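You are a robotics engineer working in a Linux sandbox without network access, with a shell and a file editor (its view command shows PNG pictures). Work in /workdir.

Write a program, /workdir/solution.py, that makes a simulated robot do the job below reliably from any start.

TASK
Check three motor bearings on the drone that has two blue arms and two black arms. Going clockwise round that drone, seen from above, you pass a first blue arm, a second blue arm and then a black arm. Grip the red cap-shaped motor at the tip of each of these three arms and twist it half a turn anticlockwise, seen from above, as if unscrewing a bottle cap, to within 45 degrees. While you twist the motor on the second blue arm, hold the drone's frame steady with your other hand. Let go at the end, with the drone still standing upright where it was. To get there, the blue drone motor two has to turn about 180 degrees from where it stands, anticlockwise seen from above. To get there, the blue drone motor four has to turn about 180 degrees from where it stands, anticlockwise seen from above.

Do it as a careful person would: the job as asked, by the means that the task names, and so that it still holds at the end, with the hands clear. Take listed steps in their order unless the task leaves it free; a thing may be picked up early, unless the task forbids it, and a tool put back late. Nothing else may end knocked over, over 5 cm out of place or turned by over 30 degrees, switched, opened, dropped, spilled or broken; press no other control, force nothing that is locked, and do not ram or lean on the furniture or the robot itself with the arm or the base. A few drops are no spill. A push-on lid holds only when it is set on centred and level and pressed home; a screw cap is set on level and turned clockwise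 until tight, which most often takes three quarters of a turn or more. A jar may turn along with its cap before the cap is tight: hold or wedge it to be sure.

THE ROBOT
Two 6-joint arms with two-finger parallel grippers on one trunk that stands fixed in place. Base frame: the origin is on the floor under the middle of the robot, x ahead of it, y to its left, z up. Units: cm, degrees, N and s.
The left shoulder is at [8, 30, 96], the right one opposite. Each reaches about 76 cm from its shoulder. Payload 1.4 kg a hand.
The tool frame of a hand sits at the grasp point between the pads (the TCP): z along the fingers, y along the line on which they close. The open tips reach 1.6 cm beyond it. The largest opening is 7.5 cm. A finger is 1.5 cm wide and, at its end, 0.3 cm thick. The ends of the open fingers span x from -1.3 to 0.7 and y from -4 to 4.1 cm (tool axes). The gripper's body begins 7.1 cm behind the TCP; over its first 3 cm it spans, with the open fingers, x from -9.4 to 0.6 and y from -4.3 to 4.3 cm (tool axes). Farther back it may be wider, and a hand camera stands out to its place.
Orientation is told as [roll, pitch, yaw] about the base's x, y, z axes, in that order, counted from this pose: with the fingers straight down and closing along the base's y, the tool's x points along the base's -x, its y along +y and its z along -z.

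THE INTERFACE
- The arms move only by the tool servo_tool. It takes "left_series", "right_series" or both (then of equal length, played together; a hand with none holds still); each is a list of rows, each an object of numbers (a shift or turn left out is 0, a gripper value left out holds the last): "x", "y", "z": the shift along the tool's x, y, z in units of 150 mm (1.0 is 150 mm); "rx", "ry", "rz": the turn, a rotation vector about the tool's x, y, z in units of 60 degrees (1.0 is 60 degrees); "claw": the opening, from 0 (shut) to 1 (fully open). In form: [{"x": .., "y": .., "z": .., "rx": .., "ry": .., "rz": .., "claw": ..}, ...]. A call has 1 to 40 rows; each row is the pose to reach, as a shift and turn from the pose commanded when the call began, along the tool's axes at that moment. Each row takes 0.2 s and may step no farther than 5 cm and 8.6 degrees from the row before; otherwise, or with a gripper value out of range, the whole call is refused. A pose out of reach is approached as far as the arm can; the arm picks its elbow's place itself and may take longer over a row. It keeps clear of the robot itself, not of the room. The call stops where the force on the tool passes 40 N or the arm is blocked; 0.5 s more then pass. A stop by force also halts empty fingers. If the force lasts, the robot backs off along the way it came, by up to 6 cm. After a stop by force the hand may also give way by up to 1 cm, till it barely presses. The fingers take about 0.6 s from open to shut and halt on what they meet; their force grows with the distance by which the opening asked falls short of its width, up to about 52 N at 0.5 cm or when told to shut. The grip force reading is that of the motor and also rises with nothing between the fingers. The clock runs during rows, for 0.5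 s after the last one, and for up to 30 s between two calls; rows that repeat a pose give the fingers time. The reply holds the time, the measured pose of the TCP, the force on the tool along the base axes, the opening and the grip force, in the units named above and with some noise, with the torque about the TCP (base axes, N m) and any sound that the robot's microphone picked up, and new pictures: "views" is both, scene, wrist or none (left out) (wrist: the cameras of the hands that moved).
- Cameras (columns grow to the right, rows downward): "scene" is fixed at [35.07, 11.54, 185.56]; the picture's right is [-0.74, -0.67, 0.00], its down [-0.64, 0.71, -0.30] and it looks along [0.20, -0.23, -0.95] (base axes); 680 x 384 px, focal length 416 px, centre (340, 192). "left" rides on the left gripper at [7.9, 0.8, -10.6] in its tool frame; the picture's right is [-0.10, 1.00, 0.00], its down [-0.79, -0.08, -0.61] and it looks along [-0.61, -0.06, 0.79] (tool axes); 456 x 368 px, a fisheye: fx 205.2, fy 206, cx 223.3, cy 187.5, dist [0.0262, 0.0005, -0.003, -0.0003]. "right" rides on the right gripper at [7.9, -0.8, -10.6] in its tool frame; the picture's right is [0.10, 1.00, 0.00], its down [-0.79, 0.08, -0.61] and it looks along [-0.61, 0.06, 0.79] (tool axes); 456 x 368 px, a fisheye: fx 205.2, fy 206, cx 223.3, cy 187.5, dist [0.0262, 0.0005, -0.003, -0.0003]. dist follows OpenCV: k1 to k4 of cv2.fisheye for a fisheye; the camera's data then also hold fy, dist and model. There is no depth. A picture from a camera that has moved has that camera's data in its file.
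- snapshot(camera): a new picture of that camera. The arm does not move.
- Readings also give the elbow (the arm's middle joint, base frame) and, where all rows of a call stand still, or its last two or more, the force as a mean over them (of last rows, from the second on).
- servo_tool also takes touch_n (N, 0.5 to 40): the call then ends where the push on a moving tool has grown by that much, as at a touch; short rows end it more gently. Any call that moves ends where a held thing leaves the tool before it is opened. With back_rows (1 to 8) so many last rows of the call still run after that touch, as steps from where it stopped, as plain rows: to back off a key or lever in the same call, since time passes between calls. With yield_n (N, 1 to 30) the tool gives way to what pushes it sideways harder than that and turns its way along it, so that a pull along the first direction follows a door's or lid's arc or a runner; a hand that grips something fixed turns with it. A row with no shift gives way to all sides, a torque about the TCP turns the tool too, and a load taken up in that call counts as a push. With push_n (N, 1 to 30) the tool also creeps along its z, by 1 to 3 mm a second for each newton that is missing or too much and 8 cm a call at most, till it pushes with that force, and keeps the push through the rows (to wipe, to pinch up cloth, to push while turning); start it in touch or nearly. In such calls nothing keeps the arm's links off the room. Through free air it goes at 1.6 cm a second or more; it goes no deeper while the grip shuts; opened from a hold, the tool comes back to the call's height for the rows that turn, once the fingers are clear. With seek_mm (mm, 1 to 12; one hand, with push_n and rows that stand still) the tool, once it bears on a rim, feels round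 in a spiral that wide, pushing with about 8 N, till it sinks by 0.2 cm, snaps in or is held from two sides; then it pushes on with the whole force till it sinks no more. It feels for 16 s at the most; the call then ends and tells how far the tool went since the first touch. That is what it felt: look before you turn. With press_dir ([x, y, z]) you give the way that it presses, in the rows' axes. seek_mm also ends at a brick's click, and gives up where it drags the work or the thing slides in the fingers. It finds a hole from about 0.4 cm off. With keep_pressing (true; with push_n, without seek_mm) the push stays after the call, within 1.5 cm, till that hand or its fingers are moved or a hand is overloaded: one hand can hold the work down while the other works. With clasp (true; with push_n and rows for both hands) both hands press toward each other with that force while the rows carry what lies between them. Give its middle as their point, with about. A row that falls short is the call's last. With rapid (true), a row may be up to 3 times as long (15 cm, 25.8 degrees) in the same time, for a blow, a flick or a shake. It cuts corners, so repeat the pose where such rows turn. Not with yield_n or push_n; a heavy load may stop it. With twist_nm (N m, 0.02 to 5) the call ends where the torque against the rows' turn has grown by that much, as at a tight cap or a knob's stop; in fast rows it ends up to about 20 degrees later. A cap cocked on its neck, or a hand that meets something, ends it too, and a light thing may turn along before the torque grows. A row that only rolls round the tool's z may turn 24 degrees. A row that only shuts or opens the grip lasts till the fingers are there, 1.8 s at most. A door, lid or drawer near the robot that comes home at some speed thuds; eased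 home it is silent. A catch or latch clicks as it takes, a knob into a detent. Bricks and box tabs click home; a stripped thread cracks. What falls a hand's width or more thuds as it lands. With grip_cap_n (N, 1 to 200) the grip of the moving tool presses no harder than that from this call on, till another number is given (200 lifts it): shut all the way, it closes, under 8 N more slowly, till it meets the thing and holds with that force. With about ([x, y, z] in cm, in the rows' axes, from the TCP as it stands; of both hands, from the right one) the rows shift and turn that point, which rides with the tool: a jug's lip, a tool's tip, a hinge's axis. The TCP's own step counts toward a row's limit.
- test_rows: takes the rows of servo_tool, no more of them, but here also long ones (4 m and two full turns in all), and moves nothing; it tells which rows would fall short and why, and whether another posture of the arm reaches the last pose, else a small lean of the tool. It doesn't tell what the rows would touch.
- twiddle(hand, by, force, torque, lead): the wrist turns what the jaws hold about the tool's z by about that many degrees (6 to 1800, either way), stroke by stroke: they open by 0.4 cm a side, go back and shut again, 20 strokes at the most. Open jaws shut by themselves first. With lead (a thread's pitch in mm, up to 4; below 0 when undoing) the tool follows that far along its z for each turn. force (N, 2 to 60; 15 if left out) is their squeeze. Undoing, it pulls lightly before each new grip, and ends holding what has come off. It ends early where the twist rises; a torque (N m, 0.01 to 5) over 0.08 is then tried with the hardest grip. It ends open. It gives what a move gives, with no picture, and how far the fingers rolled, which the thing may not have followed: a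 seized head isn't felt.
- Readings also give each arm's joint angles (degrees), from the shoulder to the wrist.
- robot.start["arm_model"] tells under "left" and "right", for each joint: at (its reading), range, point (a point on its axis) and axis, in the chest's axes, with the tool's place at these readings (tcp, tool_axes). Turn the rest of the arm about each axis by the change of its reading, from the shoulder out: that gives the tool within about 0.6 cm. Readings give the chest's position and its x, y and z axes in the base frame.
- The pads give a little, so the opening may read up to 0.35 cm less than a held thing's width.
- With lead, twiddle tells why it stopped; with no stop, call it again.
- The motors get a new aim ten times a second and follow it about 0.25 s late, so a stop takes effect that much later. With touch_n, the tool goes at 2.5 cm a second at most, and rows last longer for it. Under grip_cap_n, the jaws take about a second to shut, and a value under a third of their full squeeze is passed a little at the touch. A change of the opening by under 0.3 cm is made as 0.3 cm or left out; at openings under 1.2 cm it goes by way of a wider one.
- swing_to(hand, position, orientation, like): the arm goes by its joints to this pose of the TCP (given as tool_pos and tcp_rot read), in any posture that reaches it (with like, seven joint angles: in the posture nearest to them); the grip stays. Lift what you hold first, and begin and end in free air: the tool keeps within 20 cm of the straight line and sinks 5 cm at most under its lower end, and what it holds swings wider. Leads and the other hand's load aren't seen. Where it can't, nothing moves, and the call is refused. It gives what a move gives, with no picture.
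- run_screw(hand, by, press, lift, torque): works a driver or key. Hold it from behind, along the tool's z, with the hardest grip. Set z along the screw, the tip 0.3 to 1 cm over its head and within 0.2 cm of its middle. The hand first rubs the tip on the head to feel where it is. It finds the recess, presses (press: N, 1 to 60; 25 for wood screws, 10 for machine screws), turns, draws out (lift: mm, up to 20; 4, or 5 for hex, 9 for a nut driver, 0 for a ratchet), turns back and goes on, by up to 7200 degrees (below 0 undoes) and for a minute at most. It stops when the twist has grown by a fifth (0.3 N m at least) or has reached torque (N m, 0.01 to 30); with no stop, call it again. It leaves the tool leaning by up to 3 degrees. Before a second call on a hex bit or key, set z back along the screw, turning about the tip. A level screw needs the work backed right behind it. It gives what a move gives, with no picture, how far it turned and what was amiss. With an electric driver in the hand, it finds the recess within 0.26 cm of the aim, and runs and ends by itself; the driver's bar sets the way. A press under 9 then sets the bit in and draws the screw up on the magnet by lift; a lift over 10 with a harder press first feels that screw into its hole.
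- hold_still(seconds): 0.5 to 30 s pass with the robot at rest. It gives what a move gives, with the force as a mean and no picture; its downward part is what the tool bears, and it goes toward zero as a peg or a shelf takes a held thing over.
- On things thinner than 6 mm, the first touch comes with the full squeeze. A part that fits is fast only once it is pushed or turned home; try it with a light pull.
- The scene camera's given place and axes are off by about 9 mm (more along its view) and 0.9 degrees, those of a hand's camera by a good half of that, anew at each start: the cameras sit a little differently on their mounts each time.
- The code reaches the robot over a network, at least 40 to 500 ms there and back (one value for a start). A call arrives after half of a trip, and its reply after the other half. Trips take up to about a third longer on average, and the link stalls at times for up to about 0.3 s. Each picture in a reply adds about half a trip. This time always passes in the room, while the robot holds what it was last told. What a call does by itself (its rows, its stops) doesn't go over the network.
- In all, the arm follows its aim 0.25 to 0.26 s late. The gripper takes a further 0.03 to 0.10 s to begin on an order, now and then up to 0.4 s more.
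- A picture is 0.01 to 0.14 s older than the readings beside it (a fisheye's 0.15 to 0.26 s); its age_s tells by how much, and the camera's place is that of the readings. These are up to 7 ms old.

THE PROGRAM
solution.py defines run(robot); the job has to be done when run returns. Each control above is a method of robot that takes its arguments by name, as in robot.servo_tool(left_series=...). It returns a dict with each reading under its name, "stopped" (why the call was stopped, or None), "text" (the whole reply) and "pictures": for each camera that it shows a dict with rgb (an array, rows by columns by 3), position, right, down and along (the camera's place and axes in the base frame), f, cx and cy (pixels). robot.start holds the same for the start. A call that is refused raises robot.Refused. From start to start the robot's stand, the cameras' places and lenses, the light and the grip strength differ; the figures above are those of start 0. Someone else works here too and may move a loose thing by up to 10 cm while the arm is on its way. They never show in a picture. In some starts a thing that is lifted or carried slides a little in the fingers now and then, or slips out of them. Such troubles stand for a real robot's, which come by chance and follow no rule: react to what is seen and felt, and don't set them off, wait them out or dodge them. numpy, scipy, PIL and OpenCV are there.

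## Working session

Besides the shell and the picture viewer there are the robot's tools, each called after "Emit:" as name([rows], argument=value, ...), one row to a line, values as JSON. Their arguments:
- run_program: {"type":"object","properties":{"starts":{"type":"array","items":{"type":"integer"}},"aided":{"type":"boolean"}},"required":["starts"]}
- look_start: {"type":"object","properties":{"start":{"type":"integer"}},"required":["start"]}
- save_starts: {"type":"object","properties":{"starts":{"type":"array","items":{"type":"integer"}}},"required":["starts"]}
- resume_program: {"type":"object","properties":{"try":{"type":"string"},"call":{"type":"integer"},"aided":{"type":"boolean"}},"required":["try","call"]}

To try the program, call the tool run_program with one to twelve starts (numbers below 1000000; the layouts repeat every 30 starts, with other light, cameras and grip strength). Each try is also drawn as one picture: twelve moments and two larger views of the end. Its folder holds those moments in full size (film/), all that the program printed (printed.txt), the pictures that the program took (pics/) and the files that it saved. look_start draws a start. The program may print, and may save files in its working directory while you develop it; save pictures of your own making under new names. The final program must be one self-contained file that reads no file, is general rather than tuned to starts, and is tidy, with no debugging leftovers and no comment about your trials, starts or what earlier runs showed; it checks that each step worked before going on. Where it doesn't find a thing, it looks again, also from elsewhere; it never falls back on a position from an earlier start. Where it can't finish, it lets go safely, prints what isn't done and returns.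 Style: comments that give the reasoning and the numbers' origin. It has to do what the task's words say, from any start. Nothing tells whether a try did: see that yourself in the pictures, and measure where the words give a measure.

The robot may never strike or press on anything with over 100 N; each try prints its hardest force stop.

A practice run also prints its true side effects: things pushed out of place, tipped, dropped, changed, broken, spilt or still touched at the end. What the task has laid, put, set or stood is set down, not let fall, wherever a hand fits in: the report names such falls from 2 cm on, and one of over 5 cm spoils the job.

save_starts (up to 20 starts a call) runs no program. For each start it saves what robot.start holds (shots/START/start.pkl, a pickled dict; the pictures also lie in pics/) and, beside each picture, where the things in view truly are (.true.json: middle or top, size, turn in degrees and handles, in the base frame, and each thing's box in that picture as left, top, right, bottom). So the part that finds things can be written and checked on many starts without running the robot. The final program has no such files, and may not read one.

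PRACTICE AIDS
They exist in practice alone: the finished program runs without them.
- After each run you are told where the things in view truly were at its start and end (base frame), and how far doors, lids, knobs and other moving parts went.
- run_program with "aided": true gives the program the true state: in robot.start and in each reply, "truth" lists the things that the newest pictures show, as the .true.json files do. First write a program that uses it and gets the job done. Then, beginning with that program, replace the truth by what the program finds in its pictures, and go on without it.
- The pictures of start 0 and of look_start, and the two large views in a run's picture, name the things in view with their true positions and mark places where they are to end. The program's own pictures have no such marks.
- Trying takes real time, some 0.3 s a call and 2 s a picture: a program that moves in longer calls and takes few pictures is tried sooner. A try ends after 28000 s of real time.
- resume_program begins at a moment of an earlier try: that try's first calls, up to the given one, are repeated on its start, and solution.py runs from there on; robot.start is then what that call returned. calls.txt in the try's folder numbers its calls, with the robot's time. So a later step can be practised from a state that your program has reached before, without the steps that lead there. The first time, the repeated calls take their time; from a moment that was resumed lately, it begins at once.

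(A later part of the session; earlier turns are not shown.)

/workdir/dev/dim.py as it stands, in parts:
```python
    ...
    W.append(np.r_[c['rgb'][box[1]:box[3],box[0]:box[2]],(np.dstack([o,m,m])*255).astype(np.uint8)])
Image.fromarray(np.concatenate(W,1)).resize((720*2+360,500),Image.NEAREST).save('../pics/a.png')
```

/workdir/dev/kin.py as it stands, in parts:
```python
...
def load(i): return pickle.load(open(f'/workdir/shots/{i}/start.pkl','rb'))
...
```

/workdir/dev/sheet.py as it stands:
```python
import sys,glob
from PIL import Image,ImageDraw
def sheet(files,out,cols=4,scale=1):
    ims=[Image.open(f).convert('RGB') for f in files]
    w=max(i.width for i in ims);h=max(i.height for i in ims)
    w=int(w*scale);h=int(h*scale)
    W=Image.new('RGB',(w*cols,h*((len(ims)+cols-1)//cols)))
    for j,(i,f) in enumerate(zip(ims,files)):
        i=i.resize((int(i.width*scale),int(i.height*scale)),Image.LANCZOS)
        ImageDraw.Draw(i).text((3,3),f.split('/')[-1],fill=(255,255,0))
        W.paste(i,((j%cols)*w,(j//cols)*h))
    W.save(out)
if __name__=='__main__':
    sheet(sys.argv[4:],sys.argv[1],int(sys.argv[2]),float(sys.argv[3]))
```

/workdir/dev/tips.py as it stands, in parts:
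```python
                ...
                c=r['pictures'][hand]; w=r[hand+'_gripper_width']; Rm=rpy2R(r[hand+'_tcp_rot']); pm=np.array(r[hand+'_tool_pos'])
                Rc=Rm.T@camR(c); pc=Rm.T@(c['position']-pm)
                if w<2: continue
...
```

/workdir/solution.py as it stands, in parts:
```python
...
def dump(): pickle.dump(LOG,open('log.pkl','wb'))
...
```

```bash
cd /workdir; cat > dev/p1_vision.py <<'EOF'
"""Twist three motors of the blue-armed drone half a turn anticlockwise.

The scene camera tells roughly where the drone stands. The joint readings are
centimetres off at long reach, so each hand finds its motor in its own camera,
relative to its own fingertips. The far motors cannot be reached with the fingers
pointing down; every motor is therefore pinched from the side and turned in a few
strokes, the hand swinging about the motor's axis.

Units: cm, degrees, N. "Heading" is the direction in which the fingers point, seen
from above; "lean" is their angle from straight down.
"""
from collections import namedtuple
from itertools import permutations

import cv2
import numpy as np
from scipy.optimize import least_squares
from scipy.spatial.transform import Rotation

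UP = np.array([0.0, 0.0, 1.0])
FINGERS_DOWN = np.diag([-1.0, 1.0, -1.0])      # tool axes at roll = pitch = yaw = 0

# The drone's shape as it stands on its legs: the middle of each motor's red cap,
# from the point where the arms cross, with the blue arms towards -x and -y.
CAPS = {"first blue": np.array([8.35, -18.8, 2.25]),
        "second blue": np.array([-22.65, -7.5, 0.35]),
        "black": np.array([-8.35, 18.8, -2.25])}
SHAFT_AXIS = np.array([-0.02, 0.11, 0.99])     # its legs leave the drone 6 degrees aslant
ARM_DROP = 2.2                                 # an arm's top lies this far under its cap

# A motor as stacked cylinders, measured in close-up pictures:
# (radius, bottom, top, is red), heights from the middle of the cap.
MOTOR_PARTS = [(1.34, -2.12, -1.67, True),     # fixed base ring
               (1.40, -1.67, -0.26, False),    # black band of the bell
               (1.40, -0.26, 0.31, True),      # cap
               (0.51, 0.31, 0.61, True),       # nut
               (0.24, 0.61, 1.74, True)]       # shaft
CAP_HOLES = (1.2, 0.30, 0.31)                  # copper shows through the cap within this disc

# The outermost point of a finger's silhouette: tool x and z, and how far it lies
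# outside the pad's face.
TIP_X, TIP_Z, TIP_OUTSET = 0.5, 1.45, 0.15


class Trouble(Exception):
    """A step did not work; the message says what was seen or felt."""


# ---------------------------------------------------------------- geometry

def unit(v):
    v = np.asarray(v, float)
    return v / np.linalg.norm(v, axis=-1, keepdims=True)


def turn(axis, degrees):
    """Rotation matrix about a unit axis."""
    return Rotation.from_rotvec(np.asarray(axis, float) * np.radians(degrees)).as_matrix()


def rotvec(matrix):
    """Rotation vector of a matrix, in degrees."""
    return Rotation.from_matrix(matrix).as_rotvec(degrees=True)


def bearing(v):
    """Direction of a vector seen from above, anticlockwise from the base's x."""
    return np.degrees(np.arctan2(v[1], v[0]))


def hand_axes(shaft, heading, lean):
    """Tool axes that close square to the shaft, with this heading and lean about it."""
    tilt = Rotation.align_vectors([shaft], [UP])[0].as_matrix()
    return tilt @ turn(UP, heading) @ turn([0, 1, 0], -lean) @ FINGERS_DOWN


class Drone(namedtuple("Drone", "hub yaw")):
    """Where the drone stands: the crossing of its arms and its turn about the vertical."""

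    def place(self, local):
        return self.hub + np.asarray(local) @ turn(UP, self.yaw).T

    def cap(self, name):
        return self.place(CAPS[name])

    @property
    def shaft(self):
        return turn(UP, self.yaw) @ unit(SHAFT_AXIS)


# ---------------------------------------------------------------- pictures

class View:
    """One picture with its camera; points are in the base frame unless called local."""

    def __init__(self, picture, shift=0.0):
        self.rgb = np.asarray(picture["rgb"])
        self.origin = np.asarray(picture["position"], float) + shift
        self.axes = np.array([picture["right"], picture["down"], picture["along"]], float).T
        self.focal = np.array([picture["f"], picture.get("fy", picture["f"])])
        self.centre = np.array([picture["cx"], picture["cy"]])
        self.fisheye = picture.get("dist")

    def _stretch(self, angle):
        return 1 + sum(k * angle ** (2 * i + 2) for i, k in enumerate(self.fisheye))

    def pixel(self, points):
        local = (np.asarray(points) - self.origin) @ self.axes
        side, ahead = local[..., :2], local[..., 2:]
        if self.fisheye is None:
            return self.centre + self.focal * side / np.maximum(ahead, 1e-6)
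        off = np.maximum(np.linalg.norm(side, axis=-1, keepdims=True), 1e-9)
        angle = np.arctan2(off, ahead)
        return self.centre + self.focal * side / off * angle * self._stretch(angle)

    def ray(self, pixels):
        side = (np.asarray(pixels, float) - self.centre) / self.focal
        off = np.maximum(np.linalg.norm(side, axis=-1, keepdims=True), 1e-9)
        angle = np.arctan(off)
        if self.fisheye is not None:
            for _ in range(6):
                angle = off / self._stretch(angle)
        return np.concatenate([side / off * np.sin(angle), np.cos(angle)], -1) @ self.axes.T

    def sample(self, image, points):
        """Values of a one-channel image at these points; 0 outside the picture."""
        u, v = np.round(self.pixel(points)).astype(int).T
        inside = (u >= 0) & (v >= 0) & (u < image.shape[1]) & (v < image.shape[0])
        return inside * image[v * inside, u * inside]

    def red(self):
        """How much of each pixel is the motors' red, 0 to 1.

        Orange and brown have more green than blue, which is taken off. Dividing by
        the strongest red close by puts the value 0.5 on the true edge, whatever the
        light and the blur.
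        """
        r, g, b = self.rgb.astype(np.float32).transpose(2, 0, 1)
        chroma = cv2.GaussianBlur(r - g - np.maximum(g - b, 0), (0, 0), 0.6)
        close_by = np.ones((5, 5), np.uint8)
        is_red = cv2.dilate((chroma > 0.36 * (r + 25)).astype(np.uint8), close_by)
        return is_red * np.clip(chroma / np.maximum(0.85 * cv2.dilate(chroma, close_by), 20), 0, 1)

    def blue(self):
        """Pixels of the arms' sky blue (OpenCV hue near 100), widened over the lattice."""
        mask = cv2.inRange(cv2.cvtColor(self.rgb, cv2.COLOR_RGB2HSV), (90, 85, 60), (110, 255, 255))
        return cv2.dilate(mask, np.ones((3, 3), np.uint8)) > 0


def arm_points(drone, name):
    """Points along the top of one arm, from beside the motor to near the hub."""
    return drone.place(np.outer(np.linspace(0.85, 0.4, 12), CAPS[name])) - ARM_DROP * drone.shaft


def find_drone(view):
    """The drone's stand from one picture, or None.

    Every ordered pair of red spots is tried as the two blue arms' motors, which fixes
    the drone's place, height and turn. The right pair has both arms blue and a third
    red spot at the tip of the black arm that follows them clockwise.
    """
    mask = cv2.morphologyEx((view.red() > 0.5).astype(np.uint8), cv2.MORPH_CLOSE, np.ones((3, 3), np.uint8))
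    _, _, stats, middles = cv2.connectedComponentsWithStats(mask)
    spots = middles[1:][stats[1:, cv2.CC_STAT_AREA] >= 12]
    if len(spots) < 3:
        return None
    rays, blue = view.ray(spots), view.blue()
    span = CAPS["second blue"] - CAPS["first blue"]
    best, best_score = None, 0.0
    for i, j in permutations(np.flatnonzero(rays[:, 2] < -0.1), 2):
        # With the first cap at depth d under the camera, the caps lie d * a + b apart
        # on the level; that must be their known distance.
        first, second = rays[i] / -rays[i, 2], rays[j] / -rays[j, 2]
        a, b = (second - first)[:2], -span[2] * second[:2]
        depth = np.roots([a @ a, 2 * a @ b, b @ b - span[:2] @ span[:2]]).real.max()
        yaw = bearing(depth * a + b) - bearing(span)
        drone = Drone(view.origin + depth * first - turn(UP, yaw) @ CAPS["first blue"], yaw)
        if not 60 < drone.hub[2] < 120:        # no bench is lower or higher than that
            continue
        blueness = min(view.sample(blue, arm_points(drone, n)).mean() for n in ("first blue", "second blue"))
        to_black = drone.cap("black") - view.origin
        misses = np.linalg.norm(np.cross(rays, to_black), axis=1)
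        score = blueness - 0.1 * misses.min()
        if blueness > 0.5 and misses.min() < 3.0 and score > best_score:
            best, best_score = (drone, rays[[i, j, misses.argmin()]]), score
    if best is None:
        return None
    drone, sight = best
    caps = np.array(list(CAPS.values()))
    fit = least_squares(lambda x: (unit(Drone(x[:3], x[3]).place(caps) - view.origin) - sight).ravel(),
                        [*drone.hub, drone.yaw])
    return Drone(fit.x[:3], (fit.x[3] + 180) % 360 - 180)


def draw_motor(view, cap, shaft, box, parts=MOTOR_PARTS):
    """The share of each pixel in the box (left, top, width, height) that would be red."""
    fine = 4
    across = unit(np.cross(shaft, cap - view.origin))
    angles = np.linspace(0, 2 * np.pi, 28, endpoint=False)
    ring = np.outer(np.cos(angles), across) + np.outer(np.sin(angles), np.cross(shaft, across))
    eye = (view.origin - cap) @ shaft
    canvas = np.zeros((box[3] * fine, box[2] * fine), np.uint8)
    # Parts nearer to the camera's level hide those farther from it.
    for radius, bottom, top, is_red in sorted(parts, key=lambda p: -max(p[1] - eye, eye - p[2])):
        rims = cap + np.concatenate([radius * ring + bottom * shaft, radius * ring + top * shaft])
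        outline = ((view.pixel(rims) - box[:2] + 0.5) * fine - 0.5) * 16
        cv2.fillConvexPoly(canvas, cv2.convexHull(outline.round().astype(np.int32)), 255 * is_red, shift=4)
    return cv2.resize(canvas, (int(box[2]), int(box[3])), interpolation=cv2.INTER_AREA).astype(np.float32) / 255


def box_round(view, cap, size):
    """A square of pixels that reaches `size` cm to each side of the cap."""
    half = int(size * view.focal[0] / np.linalg.norm(cap - view.origin)) + 1
    return np.array([*(view.pixel(cap).round().astype(int) - half), 2 * half, 2 * half])


def cut(image, box):
    """The box out of the image, black where it overhangs."""
    move = np.float32([[1, 0, -box[0]], [0, 1, -box[1]]])
    return cv2.warpAffine(image, move, (int(box[2]), int(box[3])), flags=cv2.INTER_NEAREST)


def fit_motor(view, red, cap, shaft):
    """Move the motor's model onto the red pixels: (cap, shaft, likeness up to 1).

    Its size in the picture gives the distance. The unknowns are counted in steps
    that each shift the outline by about half a pixel.
    """
    distance = np.linalg.norm(cap - view.origin)
    along = unit(cap - view.origin)
    across = unit(np.cross(shaft, along))
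    steps = np.array([across, np.cross(along, across), 10 * along]) * distance * 0.5 / view.focal[0]
    box = box_round(view, cap, 3.6)
    seen, in_picture = cut(red, box), cut(np.ones_like(red), box)

    def posed(x):
        return cap + x[:3] @ steps, turn(along, 1.5 * x[3]) @ turn(across, 1.5 * x[4]) @ shaft

    x = np.zeros(5)
    prior = np.diag([0, 0, 0, 0.05, 0.3])      # the readings give the shaft to a few degrees
    for blur in (2.0, 1.5, 1.0, 1.0):
        # Only the motor and a narrow margin count, and not the holes in the cap.
        body = draw_motor(view, *posed(x), box, [(r, lo, hi, True) for r, lo, hi, _ in MOTOR_PARTS])
        holes = draw_motor(view, *posed(x), box, [(*CAP_HOLES, True)])
        weight = cv2.dilate(body, np.ones((3, 3), np.uint8), iterations=int(2 * blur)) * (1 - holes) * in_picture

        def misfit(x):
            return cv2.GaussianBlur((draw_motor(view, *posed(x), box) - seen) * weight, (0, 0), blur).ravel()

        slopes = np.array([(misfit(x + e) - misfit(x - e)) / 2 for e in np.eye(5)]).T
        for _ in range(3):
            step = np.linalg.solve(slopes.T @ slopes + prior + 0.01 * np.eye(5), slopes.T @ misfit(x) + prior @ x)
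            x -= np.clip(step, -3, 3)
    drawn = draw_motor(view, *posed(x), box)
    likeness = (drawn * seen * weight).sum() / np.sqrt((drawn ** 2 * weight).sum() * (seen ** 2 * weight).sum() + 1e-6)
    return (*posed(x), likeness)


def find_motor(view, expected, shaft, within):
    """The (cap, shaft) of a red motor no farther than `within` from where it is expected, or None."""
    red = view.red()
    area = box_round(view, expected, 3.0 + within)
    searched = cv2.GaussianBlur(cut(red, area), (0, 0), 1.5)
    distance = np.linalg.norm(expected - view.origin)
    guesses = []
    for nearer in (-0.6 * within, 0.0, 0.6 * within):
        cap = expected - nearer * unit(expected - view.origin)
        box = box_round(view, cap, 2.5)
        pattern = cv2.GaussianBlur(draw_motor(view, cap, shaft, box), (0, 0), 1.5)
        lowest, _, corner, _ = cv2.minMaxLoc(cv2.matchTemplate(searched, pattern, cv2.TM_SQDIFF))
        ray = view.ray(view.pixel(cap) + area[:2] + corner - box[:2])
        guesses.append((lowest / (pattern ** 2).sum(), view.origin + (distance - nearer) * ray))
    for _, guess in sorted(guesses, key=lambda g: g[0]):
        cap, axis, likeness = fit_motor(view, red, guess, shaft)
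        if likeness > 0.8 and np.linalg.norm(cap - expected) < within:
            return cap, axis
    return None


def find_fingertip(view, expected):
    """Pixel of a dark fingertip that points up the picture before a light background, or None."""
    fine, half = 4, 22                         # the mount's error moves a tip by up to 15 pixels
    box = np.array([*(view.pixel(expected).round().astype(int) - half), 2 * half, 2 * half])
    grey = cv2.resize(cut(cv2.cvtColor(view.rgb, cv2.COLOR_RGB2GRAY), box), None, fx=fine, fy=fine,
                      interpolation=cv2.INTER_CUBIC)
    dark, light = np.percentile(grey, [2, 60])
    count, labels, stats, _ = cv2.connectedComponentsWithStats((grey < (dark + light) / 2).astype(np.uint8))
    rooted = [k for k in range(1, count) if (labels[-1] == k).any()]
    if light < 1.5 * dark or not rooted:
        return None
    rows, columns = np.nonzero(labels == max(rooted, key=lambda k: stats[k, cv2.CC_STAT_AREA]))
    tip = rows < rows.min() + 2 * fine
    if rows.min() == 0:
        return None
    return box[:2] + (np.array([columns[tip].mean(), rows[tip].mean()]) + 0.5) / fine - 0.5


def mount_error(view, tcp, axes, opening):
    """How far a hand's camera truly sits from its given place, in tool axes, or None.

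    The rays to the two fingertips must pass through their known places.
    """
    lhs, rhs = [], []
    for side in (-1, 1):
        tip = tcp + axes @ [TIP_X, side * (opening / 2 + TIP_OUTSET), TIP_Z]
        pixel = find_fingertip(view, tip)
        if pixel is None:
            return None
        ray = view.ray(pixel)
        square = np.eye(3) - np.outer(ray, ray)
        lhs.append(square)
        rhs.append(square @ (tip - view.origin))
    lhs, rhs = np.concatenate(lhs), np.concatenate(rhs)
    shift = np.linalg.lstsq(lhs, rhs, rcond=None)[0]
    # Three times the mount's usual error, or rays that miss, mean that these were no tips.
    if np.linalg.norm(shift) > 1.6 or np.abs(lhs @ shift - rhs).max() > 0.12:
        return None
    return axes.T @ shift
EOF
cd dev; cat > t_scene.py <<'EOF'
import pickle,json,sys,time,glob
from p1_vision import *
np.set_printoptions(precision=2,suppress=True,linewidth=200)
E=[]
for d in sorted(glob.glob('../shots/*'),key=lambda s:int(s.split('/')[-1])):
    s=pickle.load(open(d+'/start.pkl','rb')); T={x['name']:x for x in json.load(open(d+'/pics/000_scene.true.json'))['things']}
    t=time.time(); dr=find_drone(View(s['pictures']['scene'])); t=time.time()-t
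    if dr is None: print(d,'NONE'); continue
    e=[dr.cap(n)-T['blue drone motor '+m]['centre'] for n,m in (('first blue','four'),('second blue','one'),('black','two'))]
    E.append(np.r_[np.ravel(e),dr.yaw])
    if np.abs(e).max()>2.5: print(d,*e,round(dr.yaw,1),round(t,2))
print(len(E),np.mean(E,0),np.std(E,0),np.abs(E).max(0),sep='\n')
EOF
python3 t_scene.py
```

```text
../shots/5 [-2.37 -1.21  2.61] [-2.31 -1.05  2.61] [-2.17 -1.12  2.61] -0.3 0.21
../shots/7 [-0.51  0.07  2.66] [-0.5   0.09  2.66] [-0.48  0.08  2.66] -0.0 0.05
../shots/9 [0.33 0.67 2.6 ] [0.35 0.74 2.6 ] [0.41 0.7  2.6 ] -0.1 0.09
../shots/15 [-0.85 -2.45  0.91] [-0.87 -2.51  0.91] [-0.92 -2.48  0.91] 0.1 0.12
../shots/22 [ 0.02 -0.32  3.9 ] [ 0.04 -0.27  3.9 ] [ 0.08 -0.29  3.9 ] -0.1 0.04
../shots/25 [-1.33  0.2   2.56] [-1.3   0.29  2.56] [-1.22  0.25  2.56] -0.2 0.06
../shots/36 [-0.55  0.32  3.68] [-0.7  -0.09  3.68] [-1.05  0.1   3.68] 0.8 0.12
../shots/37 [1.4  1.85 2.59] [1.33 1.67 2.59] [1.17 1.75 2.59] 0.3 0.09
40
[-0.29 -0.01  0.93 -0.28  0.01  0.93 -0.26 -0.    0.93 -0.04]
[1.01 0.99 1.32 1.01 1.01 1.32 1.04 0.99 1.32 0.39]
[2.37 2.45 3.9  2.31 2.51 3.9  2.18 2.48 3.9  1.05]
```

```bash
cd /workdir; python3 - <<'EOF'
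s=open('dev/p1_vision.py').read()
a=s.index('def find_motor('); b=s.index('def find_fingertip(')
s=s[:a]+'''def on_blue_arm(view, cap, shaft):
    """Whether the plate under this motor is blue."""
    return cut(view.blue().astype(np.float32), box_round(view, cap - ARM_DROP * shaft, 2.3)).mean() > 0.05


def find_motor(view, expected, shaft, within, blue):
    """(cap, shaft) of the red motor nearest to where it is expected, or None.

    It must lie within that distance and, if blue, stand on a blue plate: the
    neighbouring drones have the same motors on black arms.
    """
    red = view.red()
    area = box_round(view, expected, 3.0 + within)
    searched = cv2.GaussianBlur(cut(red, area), (0, 0), 1.5)
    distance = np.linalg.norm(expected - view.origin)
    found = []
    for nearer in (0.0, 0.6 * within, -0.6 * within):
        cap = expected - nearer * unit(expected - view.origin)
        box = box_round(view, cap, 2.5)
        pattern = cv2.GaussianBlur(draw_motor(view, cap, shaft, box), (0, 0), 1.5)
        match = cv2.matchTemplate(searched, pattern, cv2.TM_CCOEFF_NORMED)
        for _ in range(3):
            _, peak, _, corner = cv2.minMaxLoc(match)
            if peak < 0.4:
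                break
            cv2.circle(match, corner, int(box[2]) // 2, 0.0, -1)
            ray = view.ray(view.pixel(cap) + area[:2] + corner - box[:2])
            place, axis, likeness = fit_motor(view, red, view.origin + (distance - nearer) * ray, shaft)
            miss = np.linalg.norm(place - expected)
            if likeness > 0.8 and miss < within and (not blue or on_blue_arm(view, place, axis)):
                found.append((miss, place, axis))
        if found:
            return min(found, key=lambda f: f[0])[1:]
    return None


'''+s[b:]
open('dev/p1_vision.py','w').write(s)
EOF
cat > dev/p2_arm.py <<'EOF'


# ---------------------------------------------------------------- arms

MOVING_JOINTS = [0, 1, 3, 4, 5, 6]             # the third of the seven listed joints is fixed
ELBOW = 2
# Straighter than this, the joints' friction reads as 40 N on the tool and stops the arm.
LEAST_ELBOW_BEND = 28.0
# Degrees by which friction makes each joint trail its command; three quarters of
# the usual lag, so that making up for it does not overshoot.
JOINT_LAG = np.array([0.18, 0.6, 0.4, 0.4, 0.33, 0.27])
FULL_OPENING = 7.5


class Arm:
    """One arm: its kinematics, its moves and its camera."""

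    def __init__(self, robot, side):
        self.robot, self.side = robot, side
        self.reply = robot.start
        model = robot.start["arm_model"][side]
        chest, frame = np.array(robot.start["chest position"]), np.array(robot.start["chest axes"]).T
        self.zero = np.array(model["at"])[MOVING_JOINTS]
        self.limits = np.array(model["range"])[MOVING_JOINTS].T
        self.pivots = chest + np.array(model["point"])[MOVING_JOINTS] @ frame.T
        self.hinges = unit(np.array(model["axis"])[MOVING_JOINTS]) @ frame.T
        self.zero_tcp = chest + frame @ model["tcp"]
        self.zero_axes = Rotation.from_matrix(frame @ np.array(model["tool_axes"]).T).as_matrix()
        self.trailing = np.zeros(6)            # each joint's last direction of travel, -1 to 1
        self.camera_shift = np.zeros(3)

    def reading(self, name):
        return self.reply[f"{self.side}_{name}"]

    @property
    def joints(self):
        return np.array(self.reading("joint angles"))[MOVING_JOINTS]

    @property
    def tcp(self):
        return np.array(self.reading("tool_pos"))

    @property
    def axes(self):
        return Rotation.from_euler("xyz", self.reading("tcp_rot"), degrees=True).as_matrix() @ FINGERS_DOWN

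    def forward(self, joints):
        """TCP, tool axes, and each joint's pivot and hinge at these joint angles."""
        spin, shift, pivots, hinges = np.eye(3), np.zeros(3), [], []
        for pivot, hinge, angle in zip(self.pivots, self.hinges, joints - self.zero):
            pivots.append(spin @ pivot + shift)
            hinges.append(spin @ hinge)
            step = turn(hinges[-1], angle)
            spin, shift = step @ spin, step @ (shift - pivots[-1]) + pivots[-1]
        return spin @ self.zero_tcp + shift, spin @ self.zero_axes, np.array(pivots), np.array(hinges)

    def inverse(self, tcp, axes, joints):
        """Joint angles for this pose, starting from the given ones; None if out of safe reach."""
        lever = 20.0                           # cm per radian, about the hand's length
        for _ in range(60):
            at, at_axes, pivots, hinges = self.forward(joints)
            error = np.concatenate([tcp - at, lever * np.radians(rotvec(axes @ at_axes.T))])
            if np.linalg.norm(error) < 0.005:
                return joints if joints[ELBOW] >= LEAST_ELBOW_BEND else None
            slopes = np.concatenate([np.cross(hinges, at - pivots).T, lever * hinges.T])
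            step = np.degrees(np.linalg.solve(slopes.T @ slopes + np.eye(6), slopes.T @ error))
            joints = np.clip(joints + step * min(1.0, 20 / np.abs(step).max()), *self.limits)
        return None

    def send(self, rows, **options):
        self.reply = self.robot.servo_tool(**{f"{self.side}_series": rows}, **options)
        if self.reply["stopped"]:
            self.trailing = np.zeros(6)        # a stop makes the measured pose the commanded one
            raise Trouble(f"the {self.side} arm was {self.reply['stopped']}")

    def move(self, tcp, axes, pace=2.0, opening=None):
        """Take the TCP along a straight line to this pose, at `pace` cm or twice as many degrees a row.

        A joint that reverses must first take up its lag, so that much is added to its
        command; otherwise the hand would bob by 1.5 cm when the shoulder turns back.
        """
        joints = self.joints
        start, start_axes = self.forward(joints)[:2]
        shift, swing = tcp - self.tcp, rotvec(self.axes.T @ axes)
        count = int(np.ceil(max(np.linalg.norm(shift), np.linalg.norm(swing) / 2, 0.01) / pace))
        trailing, commands = self.trailing, []
        for share in np.arange(1, count + 1) / count:
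            aim = self.inverse(start + share * shift, start_axes @ turn(swing, share), joints)
            if aim is None:
                raise Trouble(f"the {self.side} arm cannot reach {np.round(tcp, 1)}")
            trailing = np.clip(trailing + (aim - joints) / 0.15, -1, 1)
            joints = aim
            commands.append(self.forward(aim + JOINT_LAG * (trailing - self.trailing))[:2])
        self.trailing = trailing
        commands.append(commands[-1])          # lets the arm come to rest
        for first in range(0, len(commands), 40):
            rows = []
            for at, at_axes in commands[first:first + 40]:
                values = [*start_axes.T @ (at - start) / 15, *rotvec(start_axes.T @ at_axes) / 60]
                rows.append(dict(zip(("x", "y", "z", "rx", "ry", "rz"), map(float, values))))
                if opening is not None:
                    rows[-1]["claw"] = opening / FULL_OPENING
            self.send(rows)
            start, start_axes = at, at_axes

    def settle(self, tcp, axes, tolerance=0.15):
        """Nudge the TCP till its reading is at this place."""
        for _ in range(5):
            if np.linalg.norm(tcp - self.tcp) < tolerance:
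                break
            self.move(tcp, axes, pace=1.0)

    def jaws(self, opening, **options):
        """Open or shut the fingers and wait for them; gives the opening reached."""
        self.send([{"claw": opening / FULL_OPENING}] * 2, **options)
        return self.reading("gripper_width")

    def look(self):
        picture = self.robot.snapshot(camera=self.side)["pictures"][self.side]
        return View(picture, self.axes @ self.camera_shift)
EOF
cat > dev/p3_task.py <<'EOF'


# ---------------------------------------------------------------- the job

Grip = namedtuple("Grip", "side lean first last")
GRIPS = {"first blue": Grip("right", 83, -20, 10),
         "second blue": Grip("right", 70, 10, 70),
         "black": Grip("left", 70, -10, 35)}
PINCH_DROP = 0.35
PINCH_AHEAD = 0.2
SWING_OPENING = 5.2
GRIP_FORCE = 20


def ready_pose(arm):
    return np.array([45.0, arm.pivots[0][1], 108.0]), hand_axes(UP, 0, 70)


def go_ready(arm):
    arm.move(*ready_pose(arm), pace=2.5, opening=FULL_OPENING)


def calibrate(arm):
    shift = mount_error(arm.look(), arm.tcp, arm.axes, arm.reading("gripper_width"))
    print('calib', arm.side, shift)
    arm.camera_shift = shift


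def level(shaft, heading):
    return hand_axes(shaft, heading, 90)[:, 2]


def sight(arm, name, cap, shaft, within):
    found = find_motor(arm.look(), cap, shaft, within, "blue" in name)
    if found is None:
        raise Trouble(f"the {arm.side} hand does not see the motor on the {name} arm")
    print('  sight', name, found[0], found[0]-cap, 'axis', rotvec(Rotation.align_vectors([arm.axes.T@found[1]],[arm.axes.T@shaft])[0].as_matrix()), 'in tool', arm.axes.T@(found[0]-arm.tcp))
    return found[0]


def pinch_pose(cap, shaft, heading, lean):
    axes = hand_axes(shaft, heading, lean)
    return cap - PINCH_DROP * shaft - PINCH_AHEAD * axes[:, 2], axes


def approach(arm, name, drone, heading, lean):
    cap, shaft = drone.cap(name), drone.shaft
    ahead = level(shaft, heading)
    arm.move(cap - 11 * ahead + 10 * UP, hand_axes(shaft, heading, 65), pace=2.5)
    cap = sight(arm, name, cap, shaft, 6.5)
    arm.move(cap - 5 * ahead + 4.5 * UP, hand_axes(shaft, heading, (lean + 70) / 2))
    return sight(arm, name, cap, shaft, 3.0)


def withdraw(arm, shaft):
    back = -unit(arm.axes[:, 2] * [1, 1, 0])
    arm.move(arm.tcp + 3 * back + 3.5 * UP, arm.axes, pace=1.5)
    arm.move(arm.tcp + 7 * back + 8 * UP, hand_axes(shaft, bearing(-back), 65))
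    go_ready(arm)


def twist(arm, name, drone):
    grip, shaft = GRIPS[name], drone.shaft
    cap = approach(arm, name, drone, (grip.first + grip.last) / 2, grip.lean)
    arm.jaws(SWING_OPENING)
    tcp, axes = pinch_pose(cap, shaft, grip.last, grip.lean)
    arm.move(tcp + 1.0 * shaft - 1.0 * axes[:, 2], axes, pace=1.0)
    turned = 0.0
    while turned < 175:
        end_cap = sight(arm, name, cap, shaft, 2.0)
        arm.move(*pinch_pose(end_cap, shaft, grip.first, grip.lean), pace=1.5)
        cap = sight(arm, name, end_cap, shaft, 2.0)
        arm.settle(*pinch_pose(cap, shaft, grip.first, grip.lean))
        print(' settled', arm.tcp - pinch_pose(cap, shaft, grip.first, grip.lean)[0], arm.joints)
        width = arm.jaws(0.0, grip_cap_n=GRIP_FORCE)
        before = arm.axes
        print(' gripped', width, arm.reading('grasp_force'), arm.tcp - pinch_pose(cap, shaft, grip.first, grip.lean)[0], arm.reading('contact_force'))
        stroke = min(grip.last - grip.first, 180 - turned)
        share = stroke / (grip.last - grip.first)
        goal = pinch_pose(cap + share * (end_cap - cap), shaft, grip.first + stroke, grip.lean)
        arm.move(*goal, pace=1.5)
        turned += rotvec(arm.axes @ before.T) @ shaft
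        print(' turned', turned, arm.reading('gripper_width'), arm.tcp - goal[0], arm.reading('contact_force'))
        arm.jaws(SWING_OPENING)
        print(' opened', arm.reading('gripper_width'), arm.tcp - goal[0])
    withdraw(arm, shaft)


def run(robot):
    arms = {side: Arm(robot, side) for side in ("left", "right")}
    drone = find_drone(View(robot.start["pictures"]["scene"]))
    for arm in arms.values():
        go_ready(arm)
        calibrate(arm)
    for name, grip in GRIPS.items():
        twist(arms[grip.side], name, drone)
EOF
cat > dev/wrap.py <<'EOF'


import pickle
np.set_printoptions(precision=2, suppress=True, linewidth=200)
_run = run
class _Spy:
    def __init__(s, robot):
        s._r = robot; s.start = robot.start; s.Refused = robot.Refused; s.log = [('start', {}, robot.start)]; s.last = None
    def __getattr__(s, n):
        f = getattr(s._r, n)
        def g(**kw):
            r = f(**kw); s.log.append((n, kw, r))
            if r.get('truth'):
                T = {x['name']: x for x in r['truth']}
                d = T.get('blue-armed drone')
                now = (d and (d['centre'], d['yaw'], d['tilt']), [(k.split()[-1], v['centre'], v['now']) for k, v in T.items() if 'blue drone motor' in k])
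                if now != s.last: print('      TRUE', len(s.log) - 1, *now)
                s.last = now
            return r
        return g
def run(robot):
    spy = _Spy(robot)
    try: _run(spy)
    finally: pickle.dump(spy.log, open('log.pkl', 'wb'))
EOF
cat > dev/build.sh <<'EOF'
cd /workdir; cat dev/p1_vision.py dev/p2_arm.py dev/p3_task.py > solution.py; cp solution.py dev/sol.py; [ "$1" = final ] || cat dev/wrap.py >> solution.py; python3 -c "import solution"
EOF
sh dev/build.sh; cd dev; cat > t_fit.py <<'EOF'
import pickle,time
from sol import *
np.set_printoptions(precision=2,suppress=True,linewidth=200)
for f in ['003_start0','004_start0','004_start1','004_start2']:
    L=pickle.load(open(f'../runs/{f}/log.pkl','rb')); T={x['name']:np.array(x['centre']) for x in L[0][1]['truth']}
    for t,r in L[1:]:
        if t in('claw',): continue
        for h,c in r['pictures'].items():
            v=View(c)
            for n in ('one','two','four'):
                m=T['blue drone motor '+n]; uv=v.pixel(m); d=np.linalg.norm(m-v.origin)
                if d<27 and 20<uv[1]<220 and 60<uv[0]<400:
                    t0=time.time(); x=find_motor(v,m,unit(SHAFT_AXIS),6.5,n!='two'); t0=time.time()-t0
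                    print(f,h,n,uv.round(),round(d),None if x is None else (x[0]-m,round(fit_motor(v,v.red(),*x)[2],2)),round(t0,2))
EOF
python3 t_fit.py
```

```text
003_start0 right one [297. 162.] 25 (array([ 0.31,  1.41, -0.36]), np.float32(0.86)) 0.08
003_start0 right one [227. 145.] 17 (array([ 0.57,  1.1 , -0.34]), np.float32(0.88)) 0.08
003_start0 right one [228. 177.] 16 (array([ 0.23,  0.89, -0.23]), np.float32(0.9)) 0.09
003_start0 right one [231. 120.] 17 (array([ 0.29,  0.98, -0.53]), np.float32(0.92)) 0.09
003_start0 right four [244.  60.] 20 (array([ 0.42, -0.1 ,  2.44]), np.float32(0.91)) 0.15
003_start0 right one [390. 219.] 21 None 0.23
003_start0 right four [243.  85.] 16 (array([1.57, 0.32, 2.2 ]), np.float32(0.95)) 0.1
003_start0 right four [233. 114.] 15 None 0.27
003_start0 right four [246. 127.] 15 (array([ 1.36, -0.25,  2.15]), np.float32(0.96)) 0.09
003_start0 right four [237.  59.] 24 (array([1.71, 0.16, 2.24]), np.float32(0.9)) 0.07
003_start0 left two [232. 103.] 20 (array([ 1.26, -0.26,  0.93]), np.float32(0.91)) 0.08
003_start0 left two [228. 110.] 16 (array([ 0.98, -0.02,  1.17]), np.float32(0.94)) 0.09
003_start0 left two [298.  21.] 16 (array([ 1.25, -0.02,  1.62]), np.float32(0.94)) 0.1
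003_start0 left two [346.  49.] 22 (array([1.  , 0.11, 0.99]), np.float32(0.9)) 0.09
003_start0 left one [147.  71.] 22 (array([ 0.52, -0.49,  1.67]), np.float32(0.88)) 0.08
003_start0 left one [147.  71.] 22 (array([ 0.52, -0.49,  1.67]), np.float32(0.88)) 0.08
004_start0 right four [211. 146.] 18 (array([1.55, 0.61, 2.22]), np.float32(0.93)) 0.1
004_start0 right four [262. 157.] 18 None 0.25
004_start0 right four [210. 148.] 18 (array([1.57, 0.74, 2.08]), np.float32(0.91)) 0.08
004_start0 right four [261. 156.] 18 None 0.25
004_start0 left two [218.  45.] 17 (array([0.35, 0.34, 0.87]), np.float32(0.94)) 0.09
004_start0 left two [230.  53.] 16 (array([0.88, 0.47, 1.28]), np.float32(0.96)) 0.08
004_start0 left two [218.  45.] 17 (array([0.35, 0.33, 0.85]), np.float32(0.95)) 0.07
004_start0 left two [230.  51.] 16 (array([0.89, 0.47, 1.3 ]), np.float32(0.95)) 0.08
004_start1 right four [245.  40.] 15 (array([0.87, 1.06, 0.55]), np.float32(0.95)) 0.25
004_start1 right four [265.  25.] 14 (array([1.78, 0.58, 0.68]), np.float32(0.95)) 0.08
004_start1 right four [244.  44.] 15 None 0.25
004_start1 right four [264.  26.] 14 (array([1.82, 0.57, 0.67]), np.float32(0.95)) 0.26
004_start1 left two [216.  48.] 17 (array([ 0.07,  0.48, -0.99]), np.float32(0.93)) 0.08
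004_start1 left two [230.  50.] 16 None 0.25
004_start1 left two [217.  47.] 17 (array([ 0.01,  0.43, -0.92]), np.float32(0.92)) 0.09
004_start1 left two [230.  51.] 16 (array([ 0.24,  0.24, -1.4 ]), np.float32(0.95)) 0.09
004_start2 right four [248.  28.] 15 (array([1.1 , 0.26, 0.12]), np.float32(0.95)) 0.09
004_start2 right four [263.  30.] 14 (array([ 1.19, -0.15,  0.18]), np.float32(0.95)) 0.09
004_start2 right four [249.  25.] 15 (array([1.02, 0.21, 0.19]), np.float32(0.95)) 0.09
004_start2 right four [265.  29.] 14 (array([ 1.18, -0.12,  0.19]), np.float32(0.95)) 0.09
004_start2 left two [218.  47.] 17 (array([ 0.28, -1.22,  0.98]), np.float32(0.95)) 0.17
004_start2 left two [231.  52.] 16 (array([ 0.26, -0.74,  1.5 ]), np.float32(0.96)) 0.1
004_start2 left two [218.  46.] 17 (array([ 0.39, -1.17,  0.89]), np.float32(0.95)) 0.09
004_start2 left two [231.  52.] 16 (array([ 0.23, -0.8 ,  1.47]), np.float32(0.95)) 0.08
```

```bash
cd /workdir/dev; cat > t_fit2.py <<'EOF'
import pickle,time,sol
from sol import *
from PIL import Image
np.set_printoptions(precision=2,suppress=True,linewidth=200)
of=sol.fit_motor; W=[]
def ff(view,red,cap,shaft):
    r=of(view,red,cap,shaft); log.append((cap,r)); return r
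sol.fit_motor=ff
for f in ['003_start0','004_start0','004_start1']:
    L=pickle.load(open(f'../runs/{f}/log.pkl','rb')); T={x['name']:np.array(x['centre']) for x in L[0][1]['truth']}
    for t,r in L[1:]:
        if t in('claw',): continue
        for h,c in r['pictures'].items():
            v=View(c)
            for n in ('two','four'):
                m=T['blue drone motor '+n]; uv=v.pixel(m); d=np.linalg.norm(m-v.origin)
                if d<20 and 20<uv[1]<220 and 60<uv[0]<400:
                    log=[]; x=sol.find_motor(v,m,unit(SHAFT_AXIS),6.5,n!='two')
                    if x is None:
                        print(f,h,n,[(g-m,r[0]-m,round(float(r[2]),2)) for g,r in log[:3]])
                        g,r=log[0]; box=box_round(v,m,6); a=draw_motor(v,r[0],r[1],box); o=cut(v.red(),box)
                        W.append(cv2.resize(np.r_[cut(v.rgb,box),(np.dstack([o,a,a])*255).astype(np.uint8)],(320,640)))
Image.fromarray(np.concatenate(W,1)).save('../pics/a.png')
EOF
python3 t_fit2.py
```

```text
003_start0 right four [(array([-2.69,  4.31, -6.51]), array([ 0.58,  5.64, -8.55]), 0.0), (array([-1.45, -2.19,  6.93]), array([ 3.59, -2.64,  9.05]), 0.0), (array([-2.28, -5.08,  7.48]), array([ 2.26, -6.51,  9.69]), 0.0)]
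004_start0 right four [(array([-1.99, -4.83,  4.99]), array([ 4.17, -7.43,  6.59]), 0.0), (array([-2.9 , -3.48,  8.24]), array([ 4.61, -6.16, 11.98]), 0.0), (array([-1.44, -2.01,  6.01]), array([ 4.72, -3.46,  8.07]), 0.0)]
004_start0 right four [(array([-1.56, -2.53,  5.98]), array([ 4.22, -4.11,  7.93]), 0.0), (array([-0.59,  4.86,  3.83]), array([5.73, 5.9 , 4.93]), 0.0), (array([-0.73, -2.28, -3.55]), array([ 5.24, -3.75, -5.1 ]), 0.0)]
004_start1 right four [(array([-0.28, -4.03, -2.73]), array([10.67, -2.16, -9.39]), 0.0), (array([ 2.29, -3.71,  5.78]), array([ 5.8 , -3.2 ,  5.53]), 0.0), (array([-3.73,  1.67, -3.69]), array([  3.36,   8.11, -11.23]), 0.0)]
004_start1 left two [(array([-5.89, -3.8 , -4.68]), array([-5.89, -3.8 , -4.68]), 0.0), (array([0.39, 5.61, 0.85]), array([ 4.22,  6.36, -1.21]), 0.0), (array([1.29, 5.89, 3.4 ]), array([5.06, 6.63, 2.04]), 0.0)]
```

View /workdir/pics/a.png

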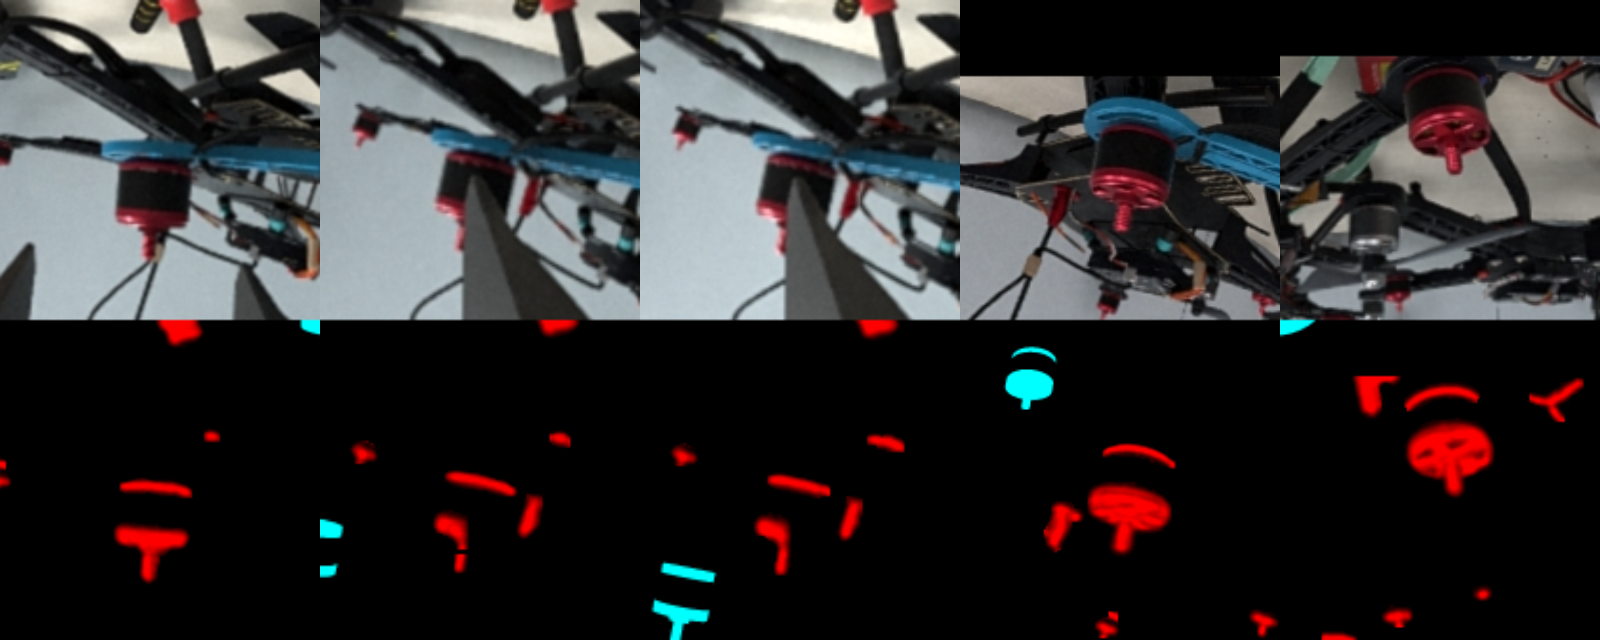

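```bash
cd /workdir; python3 - <<'EOF'
s=open('dev/p1_vision.py').read()
s=s.replace('''        match = cv2.matchTemplate(searched, pattern, cv2.TM_CCOEFF_NORMED)
''','''        common = 2 * cv2.matchTemplate(searched, pattern, cv2.TM_CCORR)
        match = common / (common + cv2.matchTemplate(searched, pattern, cv2.TM_SQDIFF))
''')
open('dev/p1_vision.py','w').write(s)
EOF
sh dev/build.sh; cd dev; python3 t_fit.py | grep None
```

```text
003_start0 right one [390. 219.] 21 None 0.03
```

Emit:
run_program(starts=[3], aided=true)

```text
start 3: the program crashed; ended at 16 s after 11 calls; force stops 0; side effects: none; picture: runs/005_start3/film.png
truly, at the start (base frame, cm): blue-armed drone middle [64.4, -2.8, 88.0], turned -90.0 degrees; blue drone motor one middle [41.7, -10.1, 90.8], turned to -0.0 degrees (shut 0.0, open 360.0); blue drone motor two middle [56.0, 16.2, 88.2], turned to 0.0 degrees (shut 0.0, open 360.0); blue drone motor four middle [72.7, -21.4, 92.7], turned to -0.0 degrees (shut 0.0, open 360.0); long usb cable middle [54.8, 33.1, 77.9]; two-pin plug middle [55.0, -32.7, 76.7], turned -86.0 degrees; adapter cord middle [55.0, -24.4, 76.6]; small battery red lead middle [56.5, 31.4, 76.4]; small battery black lead middle [56.9, 31.3, 76.5]; short usb cable middle [57.8, 32.3, 77.5]; green-label battery middle [59.8, 25.2, 77.5], turned 168.0 degrees; slim battery middle [56.6, 17.9, 77.7], turned 168.0 degrees; small battery plug middle [60.5, 32.8, 76.4], turned -96.0 degrees; big battery middle [59.5, 20.6, 77.8], turned 162.0 degrees; short cable small plug middle [54.0, 45.9, 76.3], turned 0.0 degrees; small battery middle [61.7, 28.7, 77.0], turned 174.0 degrees
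truly, at the end (base frame, cm): blue-armed drone middle [64.4, -2.8, 88.0], turned -90.0 degrees; blue drone motor one middle [41.7, -10.1, 90.8], turned to -0.0 degrees (shut 0.0, open 360.0); blue drone motor two middle [56.0, 16.2, 88.2], turned to 0.0 degrees (shut 0.0, open 360.0); blue drone motor four middle [72.7, -21.4, 92.7], turned to -0.0 degrees (shut 0.0, open 360.0); skid drone motor three middle [65.9, -28.2, 90.1], turned to 0.0 degrees (shut 0.0, open 360.0); skid drone middle [85.9, -16.5, 90.2], turned -90.0 degrees; mains adapter middle [63.4, -28.2, 77.5], turned 136.0 degrees; adapter cord middle [55.0, -24.4, 76.6]; adapter lead middle [80.7, -38.6, 76.4]; skid drone motor one middle [71.8, 4.7, 95.3], turned to 0.0 degrees (shut 0.0, open 360.0); black pigtail lead middle [59.7, -3.8, 76.2]; black drone motor two middle [91.4, 0.3, 91.7], turned to -0.0 degrees (shut 0.0, open 360.0); black-nut propeller middle [91.4, 0.3, 93.9], turned -90.0 degrees; barrel plug middle [90.4, -35.7, 76.4], turned 106.0 degrees; grey battery red lead middle [54.4, -7.5, 76.6]; grey battery black lead middle [53.8, -7.4, 76.6]
truly, parts that move: blue drone motor one turns from 0 (shut) to 360 (open) degrees: -0 at the start, -0 to -0 on the way, -0 at the end; blue drone motor two turns from 0 (shut) to 360 (open) degrees: 0 at the start, 0 to 0 on the way, 0 at the end; blue drone motor four turns from 0 (shut) to 360 (open) degrees: -0 at the start, -0 to -0 on the way, -0 at the end; skid drone motor three turns from 0 (shut) to 360 (open) degrees: 0 at the start, 0 to 0 on the way, 0 at the end; printer power key slides from 0 (shut) to 2 (open) mm: -0 at the start, -0 to -0 on the way, -0 at the end; black drone motor one turns from 0 (shut) to 360 (open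) degrees: -0 at the start, -0 to -0 on the way, -0 at the end; skid drone motor one turns from 0 (shut) to 360 (open) degrees: 0 at the start, 0 to 0 on the way, 0 at the end; black drone motor two turns from 0 (shut) to 360 (open) degrees: -0 at the start, -0 to -0 on the way, -0 at the end
      TRUE 1 ([64.4, -2.8, 88.0], -90.0, 0) [('one', [41.7, -10.1, 90.8], -0.0), ('two', [56.0, 16.2, 88.2], 0.0), ('four', [72.7, -21.4, 92.7], -0.0)]
calib left [ 0.33  0.15 -0.71]
calib right [ 0.29  0.17 -0.16]
  sight first blue [ 74.42 -21.32  93.74] [3.13 0.93 1.48] axis [-0.88 -3.35  1.95] in tool [ 1.84  2.28 15.9 ]
  sight first blue [ 74.28 -22.04  94.21] [-0.14 -0.72  0.46] axis [ 0.38 -1.59 -1.54] in tool [ 2.63 -0.35  5.66]
Traceback (most recent call last):
  File "solution.py", line 573, in run
    try: _run(spy)
         ~~~~^^^^^
  File "solution.py", line 550, in run
    twist(arms[grip.side], name, drone)
    ~~~~~^^^^^^^^^^^^^^^^^^^^^^^^^^^^^^
  File "solution.py", line 524, in twist
    end_cap = sight(arm, name, cap, shaft, 2.0)
  File "solution.py", line 490, in sight
    raise Trouble(f"the {arm.side} hand does not see the motor on the {name} arm")
<run_path>.Trouble: the right hand does not see the motor on the first blue arm
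```

```bash
cd /workdir; python3 dev/sheet.py pics/a.png 3 1.3 $(ls runs/005_start3/pics/*.png | tail -3)
```

```text
(no output)
```

View /workdir/pics/a.png

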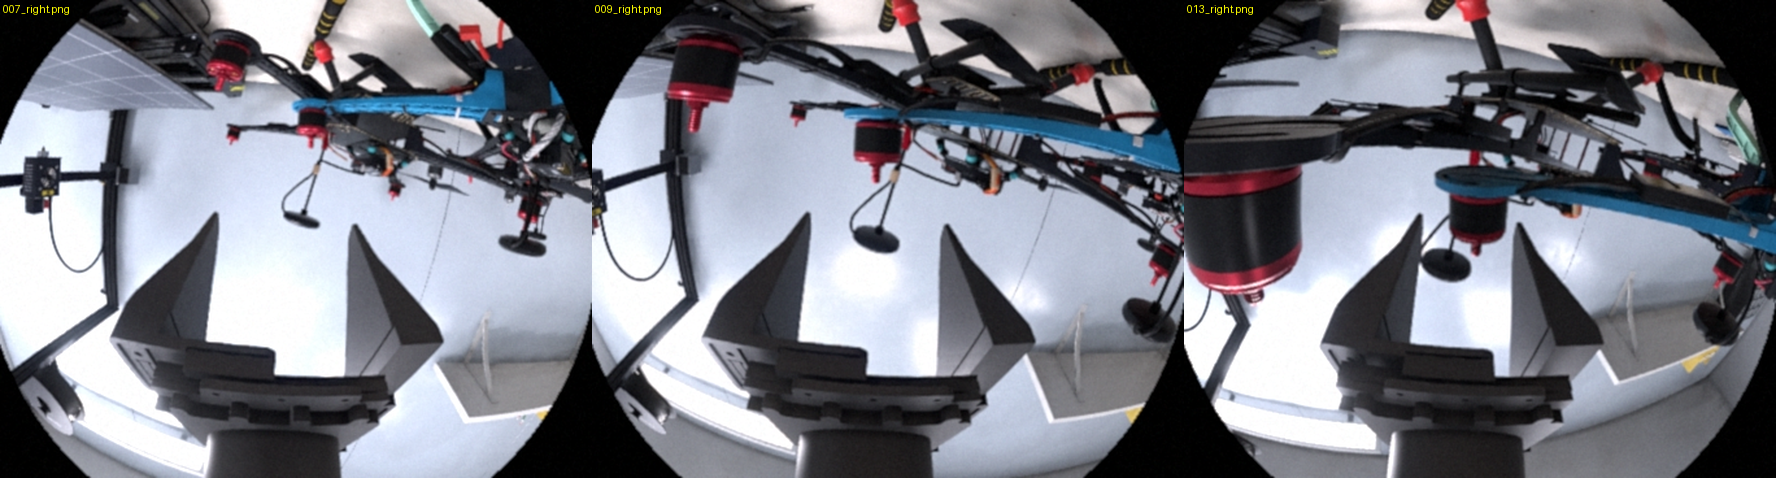

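```bash
cd /workdir/dev; cat > t_plate.py <<'EOF'
import pickle,sol
from sol import *
from PIL import Image
np.set_printoptions(precision=2,suppress=True,linewidth=200)
V=[]
for f in ['003_start0','004_start0','005_start3']:
    L=pickle.load(open(f'../runs/{f}/log.pkl','rb')); T={x['name']:np.array(x['centre']) for x in L[0][-1]['truth']}
    for e in L[1:]:
        if e[0]=='claw': continue
        for h,c in e[-1]['pictures'].items():
            v=View(c)
            for n in ('one','four'):
                m=T['blue drone motor '+n]; uv=v.pixel(m); d=np.linalg.norm(m-v.origin)
                if d<18 and 20<uv[1]<220 and 60<uv[0]<255: V.append((v,m))
sol.MOTOR_PARTS.insert(0,(2.1,-2.6,-2.12,False))
W=[]
for v,m in V:
    x=sol.find_motor(v,m,unit(SHAFT_AXIS),6.5,True)
    if x is None: print('none'); continue
    print(x[0]-m,round(float(fit_motor(v,v.red(),*x)[2]),2))
    box=box_round(v,x[0]-x[1],3.2); a=draw_motor(v,*x,box); o=cut(v.red(),box); pl=draw_motor(v,*x,box,[(r,a_,b,r>2) for r,a_,b,_ in sol.MOTOR_PARTS])
    im=cv2.resize(cut(v.rgb,box),(240,240),interpolation=cv2.INTER_CUBIC)
    for mm in (a,pl):
        cs,_=cv2.findContours((cv2.resize(mm,(240,240))>.5).astype(np.uint8),cv2.RETR_LIST,cv2.CHAIN_APPROX_NONE); cv2.drawContours(im,cs,-1,(255,255,0),1)
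    W.append(im)
W+= [0*W[0]]*(-len(W)%6)
Image.fromarray(np.concatenate([np.concatenate(W[i:i+6],1) for i in range(0,len(W),6)])).save('../pics/a.png')
EOF
python3 t_plate.py
```

```text
[ 0.57  1.11 -0.35] 0.88
[ 0.22  0.89 -0.21] 0.9
[ 0.3   0.98 -0.53] 0.92
[1.57 0.32 2.2 ] 0.95
[1.52 0.21 2.28] 0.96
[ 1.07 -0.19  2.02] 0.95
[ 1.78 -0.8   1.77] 0.93
[ 1.44 -0.25  2.34] 0.92
```

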